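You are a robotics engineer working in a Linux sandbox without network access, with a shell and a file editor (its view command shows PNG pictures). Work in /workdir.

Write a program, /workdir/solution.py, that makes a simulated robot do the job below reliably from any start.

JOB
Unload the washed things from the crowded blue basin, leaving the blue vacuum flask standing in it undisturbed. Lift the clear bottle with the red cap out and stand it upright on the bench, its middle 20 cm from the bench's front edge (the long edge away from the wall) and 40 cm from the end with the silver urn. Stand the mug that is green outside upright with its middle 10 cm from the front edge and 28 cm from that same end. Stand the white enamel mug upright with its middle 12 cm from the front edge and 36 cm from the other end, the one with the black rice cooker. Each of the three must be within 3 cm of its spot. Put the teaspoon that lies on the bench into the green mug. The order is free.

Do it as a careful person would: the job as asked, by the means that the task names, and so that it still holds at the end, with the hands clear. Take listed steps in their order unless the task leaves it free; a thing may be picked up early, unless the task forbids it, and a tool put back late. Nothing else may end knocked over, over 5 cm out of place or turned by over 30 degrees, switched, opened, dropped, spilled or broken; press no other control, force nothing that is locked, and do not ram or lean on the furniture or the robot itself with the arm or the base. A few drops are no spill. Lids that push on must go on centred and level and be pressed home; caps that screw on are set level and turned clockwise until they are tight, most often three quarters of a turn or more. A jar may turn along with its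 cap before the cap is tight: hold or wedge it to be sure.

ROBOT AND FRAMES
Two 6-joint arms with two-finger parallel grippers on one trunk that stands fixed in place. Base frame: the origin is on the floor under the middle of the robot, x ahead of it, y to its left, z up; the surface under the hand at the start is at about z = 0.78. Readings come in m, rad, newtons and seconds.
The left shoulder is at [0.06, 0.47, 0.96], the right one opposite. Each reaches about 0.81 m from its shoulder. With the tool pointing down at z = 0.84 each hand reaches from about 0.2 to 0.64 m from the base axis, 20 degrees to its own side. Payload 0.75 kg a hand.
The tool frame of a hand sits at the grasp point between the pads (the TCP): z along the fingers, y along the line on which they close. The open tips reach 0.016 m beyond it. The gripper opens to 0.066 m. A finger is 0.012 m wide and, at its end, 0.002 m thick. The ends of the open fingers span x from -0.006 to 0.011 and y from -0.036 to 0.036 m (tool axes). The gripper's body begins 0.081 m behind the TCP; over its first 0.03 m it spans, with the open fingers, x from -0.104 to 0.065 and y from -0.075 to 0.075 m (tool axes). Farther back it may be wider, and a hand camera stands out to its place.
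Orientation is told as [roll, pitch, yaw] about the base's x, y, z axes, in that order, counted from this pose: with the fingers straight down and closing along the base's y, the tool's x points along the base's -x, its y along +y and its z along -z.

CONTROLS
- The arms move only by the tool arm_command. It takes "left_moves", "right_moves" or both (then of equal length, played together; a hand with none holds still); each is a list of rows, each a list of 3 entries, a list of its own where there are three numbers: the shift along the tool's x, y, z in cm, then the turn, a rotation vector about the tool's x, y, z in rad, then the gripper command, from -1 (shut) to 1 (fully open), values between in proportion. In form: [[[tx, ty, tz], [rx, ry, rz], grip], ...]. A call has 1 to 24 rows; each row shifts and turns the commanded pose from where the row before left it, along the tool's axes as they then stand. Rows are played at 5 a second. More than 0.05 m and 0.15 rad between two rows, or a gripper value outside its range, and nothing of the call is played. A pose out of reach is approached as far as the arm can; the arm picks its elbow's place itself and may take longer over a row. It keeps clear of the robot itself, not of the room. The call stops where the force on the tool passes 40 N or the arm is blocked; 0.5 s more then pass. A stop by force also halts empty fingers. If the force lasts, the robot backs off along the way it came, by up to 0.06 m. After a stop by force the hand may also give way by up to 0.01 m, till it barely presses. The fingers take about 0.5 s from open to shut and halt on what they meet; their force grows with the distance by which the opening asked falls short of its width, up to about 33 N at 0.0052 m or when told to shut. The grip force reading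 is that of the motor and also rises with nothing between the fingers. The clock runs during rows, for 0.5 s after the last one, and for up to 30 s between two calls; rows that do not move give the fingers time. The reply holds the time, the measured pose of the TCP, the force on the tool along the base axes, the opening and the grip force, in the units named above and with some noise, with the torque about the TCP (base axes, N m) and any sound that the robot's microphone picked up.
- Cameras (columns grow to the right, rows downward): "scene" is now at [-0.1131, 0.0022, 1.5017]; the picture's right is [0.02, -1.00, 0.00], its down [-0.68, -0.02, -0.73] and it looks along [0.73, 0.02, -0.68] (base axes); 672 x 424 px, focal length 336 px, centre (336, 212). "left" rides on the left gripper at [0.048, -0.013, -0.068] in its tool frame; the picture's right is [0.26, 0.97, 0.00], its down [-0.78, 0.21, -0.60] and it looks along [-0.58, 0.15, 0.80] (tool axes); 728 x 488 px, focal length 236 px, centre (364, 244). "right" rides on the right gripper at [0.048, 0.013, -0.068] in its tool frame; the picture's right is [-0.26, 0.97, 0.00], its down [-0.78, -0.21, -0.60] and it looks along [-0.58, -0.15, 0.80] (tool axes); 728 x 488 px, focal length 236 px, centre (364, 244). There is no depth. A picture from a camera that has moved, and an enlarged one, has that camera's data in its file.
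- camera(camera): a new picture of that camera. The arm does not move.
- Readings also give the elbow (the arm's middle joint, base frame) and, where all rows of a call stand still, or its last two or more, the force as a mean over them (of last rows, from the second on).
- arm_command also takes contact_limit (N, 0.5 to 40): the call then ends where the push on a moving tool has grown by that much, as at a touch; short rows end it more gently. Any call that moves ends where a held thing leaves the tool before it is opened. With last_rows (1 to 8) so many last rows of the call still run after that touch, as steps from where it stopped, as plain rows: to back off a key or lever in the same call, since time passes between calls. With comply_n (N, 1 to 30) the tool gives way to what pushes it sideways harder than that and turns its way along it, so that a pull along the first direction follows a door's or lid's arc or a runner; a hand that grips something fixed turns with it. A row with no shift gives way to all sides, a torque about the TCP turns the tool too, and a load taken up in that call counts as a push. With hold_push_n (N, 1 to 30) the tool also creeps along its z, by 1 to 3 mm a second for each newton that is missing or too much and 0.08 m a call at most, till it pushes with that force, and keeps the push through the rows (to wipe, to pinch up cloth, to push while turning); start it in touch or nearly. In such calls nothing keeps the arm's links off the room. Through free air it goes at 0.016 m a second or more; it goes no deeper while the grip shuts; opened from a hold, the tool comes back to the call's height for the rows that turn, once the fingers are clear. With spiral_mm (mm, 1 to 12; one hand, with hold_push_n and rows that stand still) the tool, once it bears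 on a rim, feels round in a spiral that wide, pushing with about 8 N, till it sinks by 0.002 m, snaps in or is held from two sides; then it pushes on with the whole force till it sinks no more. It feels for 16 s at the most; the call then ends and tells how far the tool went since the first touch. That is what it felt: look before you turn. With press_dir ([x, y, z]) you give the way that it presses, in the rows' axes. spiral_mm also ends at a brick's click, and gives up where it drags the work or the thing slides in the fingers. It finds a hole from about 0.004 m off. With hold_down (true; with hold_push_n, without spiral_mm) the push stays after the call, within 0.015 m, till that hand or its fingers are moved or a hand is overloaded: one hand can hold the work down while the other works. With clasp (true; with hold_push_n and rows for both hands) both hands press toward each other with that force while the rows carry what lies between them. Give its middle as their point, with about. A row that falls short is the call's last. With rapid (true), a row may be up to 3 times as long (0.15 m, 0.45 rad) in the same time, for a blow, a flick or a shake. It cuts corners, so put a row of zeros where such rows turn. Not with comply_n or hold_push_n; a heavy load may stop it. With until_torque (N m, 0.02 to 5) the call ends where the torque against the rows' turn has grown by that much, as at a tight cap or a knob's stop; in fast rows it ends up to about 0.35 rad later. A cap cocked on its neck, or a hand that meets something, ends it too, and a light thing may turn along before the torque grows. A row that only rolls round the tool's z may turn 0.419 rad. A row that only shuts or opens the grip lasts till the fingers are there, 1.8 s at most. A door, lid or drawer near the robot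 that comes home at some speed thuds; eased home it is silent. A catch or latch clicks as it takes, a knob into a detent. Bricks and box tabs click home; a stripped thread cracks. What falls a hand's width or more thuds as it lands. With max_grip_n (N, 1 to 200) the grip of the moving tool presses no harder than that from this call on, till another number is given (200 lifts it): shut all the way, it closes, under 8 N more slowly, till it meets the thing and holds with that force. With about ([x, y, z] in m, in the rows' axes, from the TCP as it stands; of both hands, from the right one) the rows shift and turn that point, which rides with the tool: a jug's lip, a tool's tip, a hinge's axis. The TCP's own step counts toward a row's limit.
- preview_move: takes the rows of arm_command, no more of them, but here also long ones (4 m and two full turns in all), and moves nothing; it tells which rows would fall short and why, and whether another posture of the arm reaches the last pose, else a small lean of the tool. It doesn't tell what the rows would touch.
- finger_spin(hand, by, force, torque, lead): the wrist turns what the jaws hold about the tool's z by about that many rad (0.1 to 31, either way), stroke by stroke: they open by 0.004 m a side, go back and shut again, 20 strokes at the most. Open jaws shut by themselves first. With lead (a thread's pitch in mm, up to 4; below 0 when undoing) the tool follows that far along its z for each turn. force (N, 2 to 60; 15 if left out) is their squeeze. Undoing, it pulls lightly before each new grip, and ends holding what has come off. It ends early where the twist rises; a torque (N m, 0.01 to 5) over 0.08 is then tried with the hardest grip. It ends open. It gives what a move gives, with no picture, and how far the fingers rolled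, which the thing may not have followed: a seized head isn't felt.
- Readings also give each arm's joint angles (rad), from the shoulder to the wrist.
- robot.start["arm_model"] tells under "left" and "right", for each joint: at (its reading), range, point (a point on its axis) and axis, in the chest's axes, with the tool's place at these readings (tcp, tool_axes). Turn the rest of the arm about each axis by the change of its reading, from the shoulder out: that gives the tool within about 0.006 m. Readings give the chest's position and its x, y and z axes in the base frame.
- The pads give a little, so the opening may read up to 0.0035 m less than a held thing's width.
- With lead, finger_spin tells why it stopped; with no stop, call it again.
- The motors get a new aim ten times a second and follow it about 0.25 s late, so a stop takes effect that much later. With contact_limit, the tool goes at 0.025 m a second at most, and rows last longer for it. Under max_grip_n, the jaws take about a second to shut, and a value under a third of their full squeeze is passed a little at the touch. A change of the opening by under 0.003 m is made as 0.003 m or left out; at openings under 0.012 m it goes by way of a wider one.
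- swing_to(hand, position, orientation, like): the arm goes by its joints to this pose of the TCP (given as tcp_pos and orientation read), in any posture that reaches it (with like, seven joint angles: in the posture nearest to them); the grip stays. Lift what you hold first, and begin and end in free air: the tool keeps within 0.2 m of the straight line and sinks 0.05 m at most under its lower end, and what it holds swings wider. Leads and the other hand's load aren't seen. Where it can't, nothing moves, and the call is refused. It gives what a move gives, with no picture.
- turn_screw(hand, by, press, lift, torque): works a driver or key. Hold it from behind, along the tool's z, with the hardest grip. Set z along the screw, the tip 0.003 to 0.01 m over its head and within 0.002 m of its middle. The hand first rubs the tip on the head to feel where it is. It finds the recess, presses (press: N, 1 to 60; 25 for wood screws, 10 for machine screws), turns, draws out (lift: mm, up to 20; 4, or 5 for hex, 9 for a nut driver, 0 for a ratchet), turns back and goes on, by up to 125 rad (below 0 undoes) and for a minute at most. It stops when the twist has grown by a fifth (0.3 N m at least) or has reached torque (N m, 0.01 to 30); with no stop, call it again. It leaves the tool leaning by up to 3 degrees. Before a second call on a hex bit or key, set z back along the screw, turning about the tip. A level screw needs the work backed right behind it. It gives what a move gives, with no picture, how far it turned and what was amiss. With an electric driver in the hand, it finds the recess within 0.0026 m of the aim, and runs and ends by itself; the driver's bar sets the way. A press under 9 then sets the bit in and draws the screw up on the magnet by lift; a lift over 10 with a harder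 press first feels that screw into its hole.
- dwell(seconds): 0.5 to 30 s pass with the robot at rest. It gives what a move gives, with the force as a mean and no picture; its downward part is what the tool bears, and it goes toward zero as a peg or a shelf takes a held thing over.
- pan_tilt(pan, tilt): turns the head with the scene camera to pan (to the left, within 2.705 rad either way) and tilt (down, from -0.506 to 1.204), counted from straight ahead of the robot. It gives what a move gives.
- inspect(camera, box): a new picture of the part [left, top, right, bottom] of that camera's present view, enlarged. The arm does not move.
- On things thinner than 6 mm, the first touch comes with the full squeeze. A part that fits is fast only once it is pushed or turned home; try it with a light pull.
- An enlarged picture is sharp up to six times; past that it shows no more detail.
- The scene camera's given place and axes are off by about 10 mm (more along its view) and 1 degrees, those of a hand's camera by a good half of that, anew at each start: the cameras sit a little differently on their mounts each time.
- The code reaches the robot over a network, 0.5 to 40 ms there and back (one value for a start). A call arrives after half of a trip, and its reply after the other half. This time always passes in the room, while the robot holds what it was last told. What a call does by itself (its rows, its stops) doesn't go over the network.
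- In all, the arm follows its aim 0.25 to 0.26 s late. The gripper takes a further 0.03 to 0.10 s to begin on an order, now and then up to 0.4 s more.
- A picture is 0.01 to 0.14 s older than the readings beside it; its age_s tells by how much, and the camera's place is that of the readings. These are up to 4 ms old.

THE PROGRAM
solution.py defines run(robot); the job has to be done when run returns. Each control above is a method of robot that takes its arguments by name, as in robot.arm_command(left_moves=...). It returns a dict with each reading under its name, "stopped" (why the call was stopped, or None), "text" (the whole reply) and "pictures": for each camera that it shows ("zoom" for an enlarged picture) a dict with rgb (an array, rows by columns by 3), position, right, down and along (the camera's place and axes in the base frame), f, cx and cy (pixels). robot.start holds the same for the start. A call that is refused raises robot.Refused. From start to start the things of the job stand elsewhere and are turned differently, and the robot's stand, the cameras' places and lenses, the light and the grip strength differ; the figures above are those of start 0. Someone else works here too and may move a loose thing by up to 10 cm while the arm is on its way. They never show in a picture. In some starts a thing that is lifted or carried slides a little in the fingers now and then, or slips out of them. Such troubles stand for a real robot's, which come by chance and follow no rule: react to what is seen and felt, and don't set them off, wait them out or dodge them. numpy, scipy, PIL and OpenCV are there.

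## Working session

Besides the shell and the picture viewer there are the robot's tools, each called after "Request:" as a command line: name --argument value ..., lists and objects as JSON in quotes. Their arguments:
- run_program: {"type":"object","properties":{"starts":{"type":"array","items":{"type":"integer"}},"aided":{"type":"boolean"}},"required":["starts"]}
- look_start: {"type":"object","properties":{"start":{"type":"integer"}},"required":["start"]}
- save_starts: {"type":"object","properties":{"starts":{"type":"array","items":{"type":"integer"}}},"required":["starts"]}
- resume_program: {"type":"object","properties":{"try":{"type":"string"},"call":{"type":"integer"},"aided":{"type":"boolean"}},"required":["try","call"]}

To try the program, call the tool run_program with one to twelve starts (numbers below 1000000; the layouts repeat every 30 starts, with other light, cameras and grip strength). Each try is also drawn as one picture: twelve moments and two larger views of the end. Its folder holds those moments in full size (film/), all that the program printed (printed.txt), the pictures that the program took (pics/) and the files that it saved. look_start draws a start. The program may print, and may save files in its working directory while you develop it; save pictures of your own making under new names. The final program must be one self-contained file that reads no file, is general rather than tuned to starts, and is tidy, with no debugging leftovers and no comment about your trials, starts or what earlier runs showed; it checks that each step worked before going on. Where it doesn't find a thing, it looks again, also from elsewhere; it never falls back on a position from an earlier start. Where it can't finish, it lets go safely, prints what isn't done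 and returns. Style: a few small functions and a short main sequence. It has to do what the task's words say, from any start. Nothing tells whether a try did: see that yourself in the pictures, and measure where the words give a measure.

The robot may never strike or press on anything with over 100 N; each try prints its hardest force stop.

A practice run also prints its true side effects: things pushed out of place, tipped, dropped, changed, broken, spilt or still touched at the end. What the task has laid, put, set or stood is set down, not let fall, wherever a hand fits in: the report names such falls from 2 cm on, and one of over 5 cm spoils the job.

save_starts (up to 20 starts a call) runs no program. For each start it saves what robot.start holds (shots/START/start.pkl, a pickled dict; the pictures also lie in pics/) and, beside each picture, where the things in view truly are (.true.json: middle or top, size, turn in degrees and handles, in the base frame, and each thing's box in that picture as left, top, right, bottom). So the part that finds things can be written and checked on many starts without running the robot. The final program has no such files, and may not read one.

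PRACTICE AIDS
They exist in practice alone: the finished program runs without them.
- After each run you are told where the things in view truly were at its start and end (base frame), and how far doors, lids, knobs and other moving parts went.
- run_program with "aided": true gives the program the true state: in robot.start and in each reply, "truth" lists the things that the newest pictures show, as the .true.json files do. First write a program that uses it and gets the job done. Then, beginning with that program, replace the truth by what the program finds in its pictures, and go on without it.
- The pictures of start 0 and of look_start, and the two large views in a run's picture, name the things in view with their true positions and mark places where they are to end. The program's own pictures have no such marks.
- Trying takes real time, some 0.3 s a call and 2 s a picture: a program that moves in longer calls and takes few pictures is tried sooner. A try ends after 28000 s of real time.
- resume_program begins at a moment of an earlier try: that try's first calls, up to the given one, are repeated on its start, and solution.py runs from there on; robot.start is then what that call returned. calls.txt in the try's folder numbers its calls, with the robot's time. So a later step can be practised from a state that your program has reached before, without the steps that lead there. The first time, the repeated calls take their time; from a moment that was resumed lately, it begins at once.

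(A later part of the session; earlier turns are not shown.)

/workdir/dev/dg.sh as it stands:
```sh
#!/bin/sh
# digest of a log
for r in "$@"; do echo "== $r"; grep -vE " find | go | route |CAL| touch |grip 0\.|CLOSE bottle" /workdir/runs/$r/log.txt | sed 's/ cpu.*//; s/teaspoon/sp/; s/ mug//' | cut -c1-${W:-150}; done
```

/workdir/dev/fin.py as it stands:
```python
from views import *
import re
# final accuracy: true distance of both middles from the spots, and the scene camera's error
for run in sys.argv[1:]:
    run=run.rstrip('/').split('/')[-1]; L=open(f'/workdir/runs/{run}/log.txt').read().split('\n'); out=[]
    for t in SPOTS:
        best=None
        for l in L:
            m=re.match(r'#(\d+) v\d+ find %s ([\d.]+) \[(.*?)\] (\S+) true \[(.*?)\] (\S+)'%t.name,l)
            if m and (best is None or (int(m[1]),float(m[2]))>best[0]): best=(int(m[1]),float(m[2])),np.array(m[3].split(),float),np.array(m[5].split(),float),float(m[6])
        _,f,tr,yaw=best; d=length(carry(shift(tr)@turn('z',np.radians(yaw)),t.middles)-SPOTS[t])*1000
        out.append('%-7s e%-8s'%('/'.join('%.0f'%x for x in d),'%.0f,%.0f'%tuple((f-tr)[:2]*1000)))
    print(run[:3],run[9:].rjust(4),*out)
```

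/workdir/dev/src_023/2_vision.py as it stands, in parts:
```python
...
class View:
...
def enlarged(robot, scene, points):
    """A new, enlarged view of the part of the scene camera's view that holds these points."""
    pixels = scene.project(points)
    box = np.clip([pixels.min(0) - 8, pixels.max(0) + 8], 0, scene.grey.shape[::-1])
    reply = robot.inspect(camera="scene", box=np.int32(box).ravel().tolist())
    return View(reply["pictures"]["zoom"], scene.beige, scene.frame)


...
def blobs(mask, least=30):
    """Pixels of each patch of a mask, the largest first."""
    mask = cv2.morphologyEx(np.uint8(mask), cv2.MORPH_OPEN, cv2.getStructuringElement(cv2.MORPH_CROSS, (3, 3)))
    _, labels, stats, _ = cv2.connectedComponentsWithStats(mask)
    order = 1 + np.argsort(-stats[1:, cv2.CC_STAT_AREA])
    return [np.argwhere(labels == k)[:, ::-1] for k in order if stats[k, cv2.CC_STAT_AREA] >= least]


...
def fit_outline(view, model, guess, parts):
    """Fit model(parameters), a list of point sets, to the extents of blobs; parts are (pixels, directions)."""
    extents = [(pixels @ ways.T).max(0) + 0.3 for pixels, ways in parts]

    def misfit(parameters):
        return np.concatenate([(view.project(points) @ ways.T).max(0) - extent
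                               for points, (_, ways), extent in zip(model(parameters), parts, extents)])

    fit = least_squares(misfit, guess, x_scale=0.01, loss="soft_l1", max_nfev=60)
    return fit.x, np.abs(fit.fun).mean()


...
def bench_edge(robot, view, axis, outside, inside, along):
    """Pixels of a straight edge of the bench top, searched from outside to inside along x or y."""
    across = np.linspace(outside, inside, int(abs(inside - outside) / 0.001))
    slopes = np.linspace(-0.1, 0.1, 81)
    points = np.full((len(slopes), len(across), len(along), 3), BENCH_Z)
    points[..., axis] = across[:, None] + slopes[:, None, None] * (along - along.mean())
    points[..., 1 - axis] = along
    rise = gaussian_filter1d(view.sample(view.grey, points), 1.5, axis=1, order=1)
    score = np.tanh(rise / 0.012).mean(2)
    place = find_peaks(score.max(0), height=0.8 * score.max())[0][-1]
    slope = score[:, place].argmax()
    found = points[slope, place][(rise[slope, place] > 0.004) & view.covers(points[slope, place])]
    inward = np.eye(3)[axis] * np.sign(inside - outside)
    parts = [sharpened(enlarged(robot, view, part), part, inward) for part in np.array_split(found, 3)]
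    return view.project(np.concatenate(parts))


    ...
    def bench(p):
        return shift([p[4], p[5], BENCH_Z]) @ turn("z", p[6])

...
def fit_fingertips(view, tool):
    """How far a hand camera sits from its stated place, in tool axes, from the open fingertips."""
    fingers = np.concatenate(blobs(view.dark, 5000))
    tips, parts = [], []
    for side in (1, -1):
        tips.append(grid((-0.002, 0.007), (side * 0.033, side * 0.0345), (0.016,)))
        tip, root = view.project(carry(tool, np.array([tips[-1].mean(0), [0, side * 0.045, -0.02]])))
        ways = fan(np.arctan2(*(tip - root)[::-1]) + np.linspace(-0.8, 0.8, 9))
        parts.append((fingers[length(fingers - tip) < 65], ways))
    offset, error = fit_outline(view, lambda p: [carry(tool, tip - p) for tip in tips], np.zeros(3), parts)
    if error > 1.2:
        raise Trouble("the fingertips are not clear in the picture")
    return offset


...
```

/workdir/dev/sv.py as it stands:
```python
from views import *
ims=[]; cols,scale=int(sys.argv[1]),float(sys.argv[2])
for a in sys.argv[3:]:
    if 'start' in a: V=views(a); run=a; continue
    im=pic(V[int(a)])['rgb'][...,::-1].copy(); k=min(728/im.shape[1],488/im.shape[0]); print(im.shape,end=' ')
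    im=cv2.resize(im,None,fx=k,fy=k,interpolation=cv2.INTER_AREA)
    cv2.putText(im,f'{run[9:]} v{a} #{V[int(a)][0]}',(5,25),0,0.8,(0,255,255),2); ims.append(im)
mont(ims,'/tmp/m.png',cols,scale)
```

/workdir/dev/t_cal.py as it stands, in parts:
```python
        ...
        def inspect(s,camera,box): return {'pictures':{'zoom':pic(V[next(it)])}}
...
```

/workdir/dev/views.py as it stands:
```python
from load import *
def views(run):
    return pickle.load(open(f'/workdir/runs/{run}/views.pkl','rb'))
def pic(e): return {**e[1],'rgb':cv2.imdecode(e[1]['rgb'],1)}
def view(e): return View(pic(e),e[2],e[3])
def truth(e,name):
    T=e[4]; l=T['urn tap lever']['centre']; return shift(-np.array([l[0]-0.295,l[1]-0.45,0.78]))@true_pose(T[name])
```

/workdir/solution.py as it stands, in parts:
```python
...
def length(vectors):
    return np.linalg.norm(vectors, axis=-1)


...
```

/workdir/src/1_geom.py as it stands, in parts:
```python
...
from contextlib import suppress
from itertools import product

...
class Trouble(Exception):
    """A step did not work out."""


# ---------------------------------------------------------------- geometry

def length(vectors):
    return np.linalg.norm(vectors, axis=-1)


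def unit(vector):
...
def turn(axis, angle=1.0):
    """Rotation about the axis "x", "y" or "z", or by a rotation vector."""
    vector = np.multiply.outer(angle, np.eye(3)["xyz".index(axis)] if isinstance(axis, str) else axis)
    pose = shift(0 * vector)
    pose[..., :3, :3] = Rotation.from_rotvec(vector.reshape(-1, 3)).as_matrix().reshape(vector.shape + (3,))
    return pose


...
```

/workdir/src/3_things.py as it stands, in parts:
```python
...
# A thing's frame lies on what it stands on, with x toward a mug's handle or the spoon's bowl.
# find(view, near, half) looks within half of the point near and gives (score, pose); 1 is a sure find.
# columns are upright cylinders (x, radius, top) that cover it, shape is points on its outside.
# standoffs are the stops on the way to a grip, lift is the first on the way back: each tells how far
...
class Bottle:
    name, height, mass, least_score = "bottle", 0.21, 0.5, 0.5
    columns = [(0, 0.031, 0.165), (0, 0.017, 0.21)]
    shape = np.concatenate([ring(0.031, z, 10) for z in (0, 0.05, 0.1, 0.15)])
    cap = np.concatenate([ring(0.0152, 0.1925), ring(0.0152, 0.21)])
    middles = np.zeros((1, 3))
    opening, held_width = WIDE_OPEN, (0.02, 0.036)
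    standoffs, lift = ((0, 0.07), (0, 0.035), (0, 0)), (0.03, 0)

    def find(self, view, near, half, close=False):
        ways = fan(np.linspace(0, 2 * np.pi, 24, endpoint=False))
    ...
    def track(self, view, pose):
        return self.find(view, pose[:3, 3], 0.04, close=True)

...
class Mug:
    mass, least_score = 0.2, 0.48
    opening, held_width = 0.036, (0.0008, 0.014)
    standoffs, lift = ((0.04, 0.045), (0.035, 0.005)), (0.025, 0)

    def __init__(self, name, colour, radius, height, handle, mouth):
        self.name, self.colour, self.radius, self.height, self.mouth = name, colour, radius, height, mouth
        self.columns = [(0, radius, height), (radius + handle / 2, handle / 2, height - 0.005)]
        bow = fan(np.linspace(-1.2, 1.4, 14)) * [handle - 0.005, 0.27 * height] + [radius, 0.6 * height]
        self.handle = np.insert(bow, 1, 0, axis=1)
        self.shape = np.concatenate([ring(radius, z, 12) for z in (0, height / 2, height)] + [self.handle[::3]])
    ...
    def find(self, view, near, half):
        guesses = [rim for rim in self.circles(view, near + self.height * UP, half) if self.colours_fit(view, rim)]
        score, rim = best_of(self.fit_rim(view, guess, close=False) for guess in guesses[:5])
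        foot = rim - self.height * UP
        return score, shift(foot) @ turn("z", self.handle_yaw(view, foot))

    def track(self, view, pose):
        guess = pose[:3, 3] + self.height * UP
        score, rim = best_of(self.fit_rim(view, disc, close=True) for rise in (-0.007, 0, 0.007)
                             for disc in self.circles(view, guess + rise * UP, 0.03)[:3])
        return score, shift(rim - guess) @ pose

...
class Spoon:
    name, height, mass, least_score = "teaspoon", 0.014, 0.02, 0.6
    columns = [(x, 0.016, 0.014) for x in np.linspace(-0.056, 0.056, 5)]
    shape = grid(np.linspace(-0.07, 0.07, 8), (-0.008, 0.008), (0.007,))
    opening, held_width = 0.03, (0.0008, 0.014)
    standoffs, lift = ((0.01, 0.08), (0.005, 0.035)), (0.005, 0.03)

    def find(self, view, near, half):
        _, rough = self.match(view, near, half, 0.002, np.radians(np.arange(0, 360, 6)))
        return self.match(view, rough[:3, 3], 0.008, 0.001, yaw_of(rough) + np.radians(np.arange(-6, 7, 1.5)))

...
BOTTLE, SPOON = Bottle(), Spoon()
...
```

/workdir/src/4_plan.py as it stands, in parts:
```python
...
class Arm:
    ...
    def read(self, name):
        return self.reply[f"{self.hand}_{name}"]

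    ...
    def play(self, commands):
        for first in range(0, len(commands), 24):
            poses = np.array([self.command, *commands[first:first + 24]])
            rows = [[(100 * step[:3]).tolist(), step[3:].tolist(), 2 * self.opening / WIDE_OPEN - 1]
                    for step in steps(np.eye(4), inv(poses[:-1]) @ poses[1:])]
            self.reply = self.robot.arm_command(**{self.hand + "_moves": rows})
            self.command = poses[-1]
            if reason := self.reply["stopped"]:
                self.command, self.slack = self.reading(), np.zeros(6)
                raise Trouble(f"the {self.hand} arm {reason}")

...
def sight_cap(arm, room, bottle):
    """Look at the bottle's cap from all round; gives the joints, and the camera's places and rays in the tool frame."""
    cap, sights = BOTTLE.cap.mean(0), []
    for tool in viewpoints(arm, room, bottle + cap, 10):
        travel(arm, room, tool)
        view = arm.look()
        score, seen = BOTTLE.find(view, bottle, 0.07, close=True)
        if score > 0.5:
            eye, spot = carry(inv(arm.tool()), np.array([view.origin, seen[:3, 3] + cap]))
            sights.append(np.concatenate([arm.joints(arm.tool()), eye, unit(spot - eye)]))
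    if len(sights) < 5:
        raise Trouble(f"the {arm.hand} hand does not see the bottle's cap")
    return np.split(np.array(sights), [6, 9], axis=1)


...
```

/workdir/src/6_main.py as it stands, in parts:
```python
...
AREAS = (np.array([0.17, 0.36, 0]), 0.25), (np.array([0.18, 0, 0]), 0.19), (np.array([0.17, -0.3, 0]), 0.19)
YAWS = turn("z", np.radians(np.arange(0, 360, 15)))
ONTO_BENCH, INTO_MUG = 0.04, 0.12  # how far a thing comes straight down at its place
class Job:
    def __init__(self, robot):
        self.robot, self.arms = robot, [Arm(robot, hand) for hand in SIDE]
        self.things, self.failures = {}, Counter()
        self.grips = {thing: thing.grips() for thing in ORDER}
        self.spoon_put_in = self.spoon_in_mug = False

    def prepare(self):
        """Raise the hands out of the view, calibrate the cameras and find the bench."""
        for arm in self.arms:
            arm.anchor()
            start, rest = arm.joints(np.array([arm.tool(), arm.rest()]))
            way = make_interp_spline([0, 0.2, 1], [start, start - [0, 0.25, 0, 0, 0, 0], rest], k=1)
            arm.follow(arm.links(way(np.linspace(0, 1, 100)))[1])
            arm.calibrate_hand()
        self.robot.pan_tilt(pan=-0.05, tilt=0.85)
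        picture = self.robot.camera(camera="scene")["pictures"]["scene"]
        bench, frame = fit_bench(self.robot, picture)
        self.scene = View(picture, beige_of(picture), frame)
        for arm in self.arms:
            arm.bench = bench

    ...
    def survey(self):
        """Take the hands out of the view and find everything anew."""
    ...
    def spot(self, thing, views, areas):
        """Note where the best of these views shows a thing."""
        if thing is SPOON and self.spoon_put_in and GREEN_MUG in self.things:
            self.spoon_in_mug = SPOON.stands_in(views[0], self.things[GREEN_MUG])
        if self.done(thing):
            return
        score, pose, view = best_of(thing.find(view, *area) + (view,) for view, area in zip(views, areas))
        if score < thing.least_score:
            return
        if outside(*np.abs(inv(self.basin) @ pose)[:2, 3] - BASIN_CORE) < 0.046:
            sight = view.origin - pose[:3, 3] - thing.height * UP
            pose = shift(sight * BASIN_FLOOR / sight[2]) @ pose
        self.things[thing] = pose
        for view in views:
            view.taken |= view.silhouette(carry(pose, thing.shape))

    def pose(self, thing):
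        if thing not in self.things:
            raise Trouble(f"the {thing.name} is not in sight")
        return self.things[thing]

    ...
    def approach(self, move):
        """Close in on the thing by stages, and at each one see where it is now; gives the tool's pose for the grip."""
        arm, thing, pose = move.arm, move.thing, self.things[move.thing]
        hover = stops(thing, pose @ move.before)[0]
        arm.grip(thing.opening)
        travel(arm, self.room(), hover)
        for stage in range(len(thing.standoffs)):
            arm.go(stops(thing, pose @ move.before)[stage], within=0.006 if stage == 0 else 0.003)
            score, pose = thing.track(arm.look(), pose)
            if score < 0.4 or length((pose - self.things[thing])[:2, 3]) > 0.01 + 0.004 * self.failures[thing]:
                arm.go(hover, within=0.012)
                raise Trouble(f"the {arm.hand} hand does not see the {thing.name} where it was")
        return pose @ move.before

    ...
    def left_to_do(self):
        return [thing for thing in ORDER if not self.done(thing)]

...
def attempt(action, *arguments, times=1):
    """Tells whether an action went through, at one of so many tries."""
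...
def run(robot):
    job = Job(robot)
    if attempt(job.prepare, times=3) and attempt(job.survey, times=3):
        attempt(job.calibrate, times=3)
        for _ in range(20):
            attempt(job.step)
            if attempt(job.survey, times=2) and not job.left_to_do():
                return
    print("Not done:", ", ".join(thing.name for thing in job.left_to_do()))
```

```bash
cd /workdir && grep -E "CLOSE teaspoon" runs/023_start84/log.txt runs/023_start78/log.txt | cut -c1-170; cd dev; python sv.py 2 0.8 023_start84 87 72 82 71
```

```text
runs/023_start84/log.txt:#105 v45 CLOSE teaspoon 0.6 [0.029 0.261 0.] -77 true [0.022 0.26 0.] -77.0 0
runs/023_start84/log.txt:#108 v46 CLOSE teaspoon 0.46 [0.028 0.26 0.] -78 true [0.022 0.26 0.] -77.0 0
runs/023_start84/log.txt:#254 v71 CLOSE teaspoon 0.58 [0.074 0.529 0.] 3 true [0.074 0.527 0.] 1.0 0
runs/023_start84/log.txt:#256 v72 CLOSE teaspoon 0.47 [0.087 0.511 0.] 4 true [0.074 0.527 0.] 1.0 0
runs/023_start84/log.txt:#264 v76 CLOSE teaspoon 0.55 [0.078 0.531 0.] 4 true [0.074 0.527 0.] 1.0 0
runs/023_start84/log.txt:#266 v77 CLOSE teaspoon 0.48 [0.091 0.511 0.] 6 true [0.074 0.527 0.] 1.0 0
runs/023_start84/log.txt:#274 v81 CLOSE teaspoon 0.55 [0.074 0.529 0.] 3 true [0.074 0.527 0.] 1.0 0
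runs/023_start84/log.txt:#276 v82 CLOSE teaspoon 0.48 [0.087 0.51 0.] 4 true [0.074 0.527 0.] 1.0 0
runs/023_start84/log.txt:#285 v86 CLOSE teaspoon 0.74 [0.074 0.53 0.] 2 true [0.074 0.527 0.] 1.0 0
runs/023_start84/log.txt:#287 v87 CLOSE teaspoon 0.39 [0.061 0.529 0.] -3 true [0.074 0.527 0.] 1.0 0
runs/023_start84/log.txt:#296 v91 CLOSE teaspoon 0.68 [0.074 0.529 0.] 3 true [0.074 0.527 0.] 1.0 0
runs/023_start84/log.txt:#298 v92 CLOSE teaspoon 0.47 [0.074 0.53 0.] 4 true [0.074 0.527 0.] 1.0 0
runs/023_start78/log.txt:#106 v45 CLOSE teaspoon 0.79 [0.06 0.245 0.] 156 true [0.061 0.249 0.] 155.0 0
runs/023_start78/log.txt:#108 v46 CLOSE teaspoon 0.73 [0.06 0.245 0.] 156 true [0.061 0.249 0.] 155.0 0
runs/023_start78/log.txt:#275 v79 CLOSE teaspoon 0.66 [0.086 0.531 0.] -108 true [0.099 0.528 -0.001] -111.0 5
runs/023_start78/log.txt:#283 v83 CLOSE teaspoon 0.64 [0.085 0.531 0.] -108 true [0.099 0.528 -0.001] -111.0 5
runs/023_start78/log.txt:#285 v84 CLOSE teaspoon 0.72 [0.085 0.531 0.] -108 true [0.099 0.528 -0.001] -111.0 5
(488, 728, 3) (488, 728, 3) (488, 728, 3) (488, 728, 3) 
```

View /tmp/m.png

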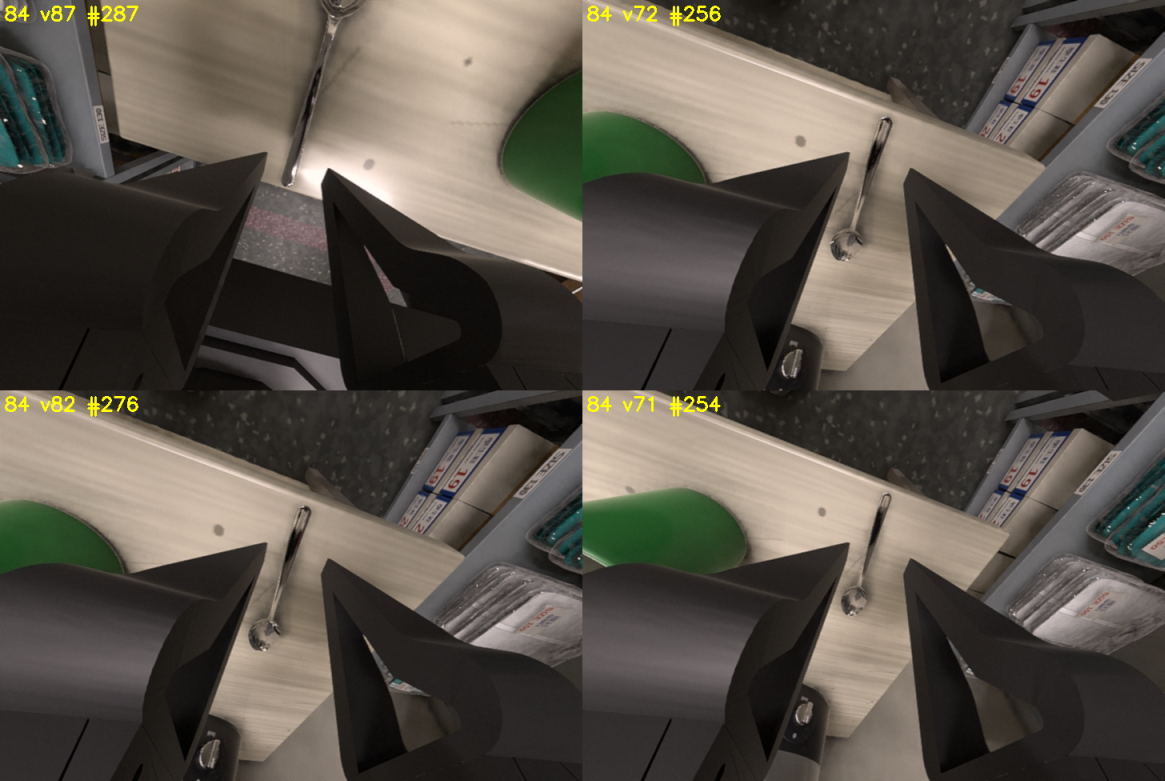

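```bash
cd /workdir && python - <<'E'
def sub(p, pairs):
    s=open(p).read()
    for a,b in pairs:
        assert s.count(a)==1,(p,a,s.count(a))
        s=s.replace(a,b)
    open(p,'w').write(s)
sub('src/1_geom.py',[("from itertools import product","from itertools import cycle, product")])
sub('src/2_vision.py',[
("""    place = find_peaks(score.max(0), height=0.8 * score.max())[0][-1]
""","""    place = max(find_peaks(score.max(0), height=0.8 * score.max())[0], default=0)
"""),
("""    inward = np.eye(3)[axis] * np.sign(inside - outside)
""","""    if len(found) < 9:
        raise Trouble("an edge of the bench is not in sight")
    inward = np.eye(3)[axis] * np.sign(inside - outside)
"""),
("""    fingers = np.concatenate(blobs(view.dark, 5000))
""","""    fingers = np.concatenate([np.zeros((0, 2)), *blobs(view.dark, 5000)])
"""),
("""    extents = [(pixels @ ways.T).max(0) + 0.3 for pixels, ways in parts]
""","""    extents = [(pixels @ ways.T).max(0, initial=-1e4) + 0.3 for pixels, ways in parts]
"""),
])
sub('src/3_things.py',[('"teaspoon", 0.014, 0.02, 0.6\n','"teaspoon", 0.014, 0.02, 0.62\n')])
sub('src/4_plan.py',[
("""            self.reply = self.robot.arm_command(**{self.hand + "_moves": rows})
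""","""            self.reply = call(self.robot, "arm_command", **{self.hand + "_moves": rows})
"""),
])
sub('src/2_vision.py',[
("""    reply = robot.inspect(camera="scene", box=np.int32(box).ravel().tolist())
""","""    reply = call(robot, "inspect", camera="scene", box=np.int32(box).ravel().tolist())
""")])
sub('src/1_geom.py',[
('''    """A step did not work out."""
''','''    """A step did not work out."""


def call(robot, control, **arguments):
    try:
        return getattr(robot, control)(**arguments)
    except robot.Refused as refusal:
        raise Trouble(f"{control} was refused: {refusal}") from refusal
''')])
sub('src/6_main.py',[
("if score < 0.4 or","if score < 0.35 or"),
("""        self.spoon_put_in = self.spoon_in_mug = False

""","""        self.spoon_put_in = self.spoon_in_mug = False
        self.gazes = cycle(GAZES)

"""),
("""        self.robot.pan_tilt(pan=-0.05, tilt=0.85)
""","""        self.robot.pan_tilt(**next(self.gazes))
"""),
("""        for arm in self.arms:
            arm.bench = bench

""","""        for arm in self.arms:
            arm.bench = bench
        self.survey()

"""),
("calibrate the cameras and find the bench.","calibrate the cameras, find the bench and what is on it."),
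("YAWS = turn(","GAZES = dict(pan=-0.05, tilt=0.85), dict(pan=0.02, tilt=0.8), dict(pan=-0.1, tilt=0.9)\nYAWS = turn("),
("""    if attempt(job.prepare, times=3) and attempt(job.survey, times=3):
""","""    if attempt(job.prepare, times=len(GAZES)):
"""),
("""            attempt(job.step)
""","""            if job.left_to_do():
                attempt(job.step)
"""),
])
E
./build.sh; cd dev; time python t_det.py mug ../runs/02[23]_* ; python t_det.py bottle ../runs/02[23]_*
```

```text
1192 solution.py
enamel mug find edge 45 med 0.79 [(0.88, '3s79', 18), (0.86, '3s78', 18), (0.86, '3s78', 60), (0.85, '3s66', 49)]
enamel mug find false 121 med 0.25 [(0.35, '3s62', 53), (0.35, '3s73', 16), (0.33, '3s72', 16), (0.32, '3s71', 63)]
enamel mug find hit 83 med 0.81 [(0.64, '3s71', 54), (0.65, '3s71', 17), (0.65, '3s71', 48), (0.67, '2s87', 56)] d [ 2.5 -0.1 -2.6] [1.6 0.5 1.9] yaw 10 ('3s74', 100) t 0.09
enamel mug track MISS 4 med 0.88 [(1.0, '3s74', 107), (0.94, '3s74', 102), (0.83, '3s74', 108), (0.33, '3s74', 65)]
enamel mug track false 1 med 0.25 [(0.25, '3s74', 97)]
enamel mug track hit 37 med 0.86 [(0.64, '3s84', 67), (0.75, '3s84', 66), (0.81, '3s73', 57), (0.81, '3s79', 62)] d [-3.2  1.2  2.8] [4.8 1.2 2.3] yaw 8 ('3s74', 91) t 0.14
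green mug find edge 16 med 0.7 [(1.0, '3s62', 59), (1.0, '3s71', 53), (1.0, '3s73', 48), (1.0, '3s82', 63)]
green mug find false 150 med 0.0 [(0.35, '3s82', 52), (0.32, '3s82', 16), (0.32, '3s82', 47), (0.31, '3s82', 57)]
green mug find hit 83 med 0.94 [(0.58, '3s82', 17), (0.58, '3s82', 53), (0.6, '3s82', 48), (0.6, '3s82', 58)] d [ 4.  -0.4 -2. ] [2.3 0.9 2. ] yaw 3 ('2s87', 70) t 0.06
green mug track edge 2 med 0.78 [(0.85, '3s80', 52), (0.71, '3s72', 57)]
green mug track hit 30 med 0.94 [(0.82, '3s84', 62), (0.83, '3s72', 62), (0.83, '3s80', 57), (0.86, '3s66', 57)] d [ 0.6 -1.8  2.1] [0.5 2.5 0.8] yaw 2 ('3s72', 62) t 0.14
bottle find false 166 med 0.0 [(0, '2s87', 16), (0, '2s87', 18), (0, '2s87', 51), (0, '2s87', 52)]
bottle find hit 83 med 0.87 [(0.73, '3s79', 75), (0.74, '3s79', 59), (0.74, '3s82', 79), (0.75, '3s79', 54)] d [ 2.   0.5 -1.2] [1.5 0.8 1.8] yaw 180 ('3s72', 63) t 0.01
bottle track hit 45 med 0.85 [(0.63, '3s74', 45), (0.64, '3s74', 46), (0.67, '3s72', 51), (0.68, '3s62', 57)] d [ 0.3 -1.4  0.5] [1.5 2.  0.8] yaw 180 ('3s74', 45) t 0.01
real	0m53.329s
user	0m52.711s
sys	0m0.228s
```

```bash
cd /workdir && cat > dev/sub.py <<'E'
def sub(p, pairs):
    p='/workdir/src/'+p
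    s=open(p).read()
    for a,b in pairs:
        assert s.count(a)==1,(p,a,s.count(a))
        s=s.replace(a,b)
    open(p,'w').write(s)
E
cd dev && python - <<'E'
from sub import sub
sub('3_things.py',[
('''    name, height, mass, least_score = "bottle", 0.21, 0.5, 0.5
''','''    name, height, mass = "bottle", 0.21, 0.5
    least_find, least_track = 0.5, 0.4
'''),
('''    mass, least_score = 0.2, 0.48
''','''    mass = 0.2
    least_find, least_track = 0.48, 0.42
'''),
('''    name, height, mass, least_score = "teaspoon", 0.014, 0.02, 0.62
''','''    name, height, mass = "teaspoon", 0.014, 0.02
    least_find, least_track = 0.62, 0.33
'''),
('''# find(view, near, half) looks within half of the point near and gives (score, pose); 1 is a sure find.
''','''# find(view, near, half) looks within half of the point near, track(view, pose) from close by around a
# known pose. Both give (score, pose); 1 is a sure find, and under least_find or least_track it is none.
'''),
])
sub('6_main.py',[("score < thing.least_score","score < thing.least_find"),
("""            if score < 0.35 or length((pose - self.things[thing])[:2, 3]) > 0.01 + 0.004 * self.failures[thing]:
""","""            moved = length((pose - self.things[thing])[:2, 3]) > 0.01 + 0.004 * self.failures[thing]
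            if score < thing.least_track or moved:
""")])
sub('4_plan.py',[("if score > 0.5:","if score > BOTTLE.least_find:")])
E
cd .. && ./build.sh && grep -n least_score solution.py dev/*.py | head
```

```text
1197 solution.py
```

Request:
run_program --starts '[74]' --aided true

```text
start 74: the program ran to its end; ended at 489 s after 236 calls; force stops 0; side effects: none; picture: runs/024_start74/film.png
truly, at the start (base frame, m): water bottle middle [0.395, 0.035, 0.889], turned 180.0 degrees; tea bench top [0.585, -0.05, 0.78], turned -90.0 degrees; mug middle [0.495, 0.007, 0.831], turned -90.0 degrees; enamel mug middle [0.4, -0.105, 0.824], turned 90.0 degrees; teaspoon middle [0.345, 0.207, 0.787], turned -7.0 degrees; vacuum flask middle [0.505, -0.125, 0.91], turned 180.0 degrees; flask cup middle [0.505, -0.125, 1.016], turned 180.0 degrees; basin middle [0.45, -0.05, 0.855], turned -90.0 degrees; urn tap lever middle [0.57, 0.4, 0.953], turned to 0.0 degrees (shut 0.0, open 60.0); water jug middle [0.715, 0.08, 0.885], turned -90.0 degrees
truly, at the end (base frame, m): water bottle middle [0.476, 0.199, 0.885], turned -165.0 degrees; tea bench top [0.585, -0.05, 0.78], turned -90.0 degrees; mug middle [0.383, 0.316, 0.827], turned -4.0 degrees; enamel mug middle [0.4, -0.335, 0.82], turned 79.0 degrees; teaspoon middle [0.356, 0.3, 0.85], turned 61.0 degrees; vacuum flask middle [0.505, -0.125, 0.91], turned 180.0 degrees; urn lid middle [0.726, 0.4, 1.187], turned -90.0 degrees; urn tap lever middle [0.57, 0.4, 0.953], turned to 0.0 degrees (shut 0.0, open 60.0); rice cooker lid middle [0.698, -0.5, 0.995], turned -90.0 degrees; flask cup middle [0.505, -0.125, 1.016], turned 180.0 degrees
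truly, parts that move: urn tap lever turns from 0 (shut) to 60 (open) degrees: 0 at the start, 0 to 0 on the way, 0 at the end; urn heat dial turns from 180 (shut) to 0 (open) degrees: 180 at the start, 180 to 180 on the way, 180 at the end; rice cooker heat dial turns from 210 (shut) to 0 (open) degrees: 210 at the start, 210 to 210 on the way, 210 at the end
the right hand does not see the enamel mug where it was
```

```bash
cd /workdir && grep CAL runs/024_start74/log.txt | cut -c1-220; W=120 dev/dg.sh 024_start74; cd dev; python fin.py 024_start74; cp -r ../src /workdir/dev/src_024
```

```text
#101 CAL n 20 res 0.35 max 3.3 [-0.6 0.1 -0.2 1.6 -0. -2.9 0.2 0.2 -0.1 -1.2 -0.2 -0.3 2.6 1.6 1.3 -0.3 0.9 0.] [-0.016 0.002 0.]
== 024_start74
#4 grip 0 0.0 [8.4 3.2 9.6]
#10 grip 0 0.0 [8.4 0.4 5.5]
#101 MOVE bottle left cost 0.008 grip [-0. 0.001 0.204] z[0.28 -0.77 -0.57] y[0.94 0.34 0.] place [0.2 0.25 0.] 15
#108 grip 0 0.0291 [-4.1 5.5 2.6]
#122 steps ['214.6/1' '212.9/2' '209.5/1' '208.2/2' '205.9/2' '203.9/2' '203.7/3' '203.7/4']
#122 PUT bottle
#129 MOVE green left cost 0.027 grip [0.014 -0.035 0.089] z[0.24 0.23 -0.94] y[-0.38 0.92 0.12] place [0.091 0.37 0.] 0
#135 v51 CLOSE green 1.0 [0.22 0.074 0.007] -88 true [0.22 0.076 0.004] -90.0 0
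#138 v52 CLOSE green 0.9 [0.22 0.073 0.006] -88 true [0.22 0.076 0.004] -90.0 0
#140 grip 0 0.0036 [4.1 -4.7 6.4]
#153 steps ['100.1/4' '97.8/4' '96.2/4' '94.0/4' '92.1/5' '91.2/8' '90.9/9']
#153 PUT green
#160 MOVE enamel right cost 0.024 grip [0.035 0.022 0.074] z[-0.05 0.09 -0.99] y[-0.87 -0.5 0.] place [0.112 -0.29 0.] 0
#166 v56 CLOSE enamel 0.88 [0.124 -0.069 0.011] 88 true [0.125 -0.071 0.004] 90.0 0
#170 v57 CLOSE enamel 0.72 [0.149 -0.013 0.006] 88 true [0.149 -0.013 0.004] 90.0 0
the right hand does not see the enamel where it was
#176 MOVE enamel right cost 0.016 grip [-0.031 0.027 0.074] z[-0. -0. -1.] y[-0.79 0.61 0.] place [0.118 -0.298 0.] 75
#180 v61 CLOSE enamel 0.89 [0.148 -0.013 0.005] 88 true [0.149 -0.013 0.004] 90.0 0
#182 v62 CLOSE enamel 0.85 [0.148 -0.013 0.005] 88 true [0.149 -0.013 0.004] 90.0 0
#184 grip 0 0.0031 [4.2 5.1 8.6]
#195 steps ['83.3/4' '81.4/5' '79.6/6' '77.9/6' '77.2/8' '76.9/12']
#195 PUT enamel
#203 MOVE sp left cost 0.023 grip [-0.048 -0. 0.016] z[0.24 0. -0.97] y[0. -1. 0.] place [0.088 0.364 0.082] 60
#207 v66 CLOSE sp 0.68 [0.07 0.259 0.] -7 true [0.07 0.257 0.] -7.0 0
#209 v67 CLOSE sp 0.67 [0.07 0.259 0.] -6 true [0.07 0.257 0.] -7.0 0
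#216 steps ['22.4/6' '20.6/6' '19.1/6' '17.3/6' '16.8/10' '16.8/17']
#220 grip 0 0.0073 [3.0 -1.7 -0.6]
#225 PUT sp
#233 stands_in False
#235 stands_in True
#236 END
024   74 1       e1,1      11/9    e2,2      11/7    e0,2     
```

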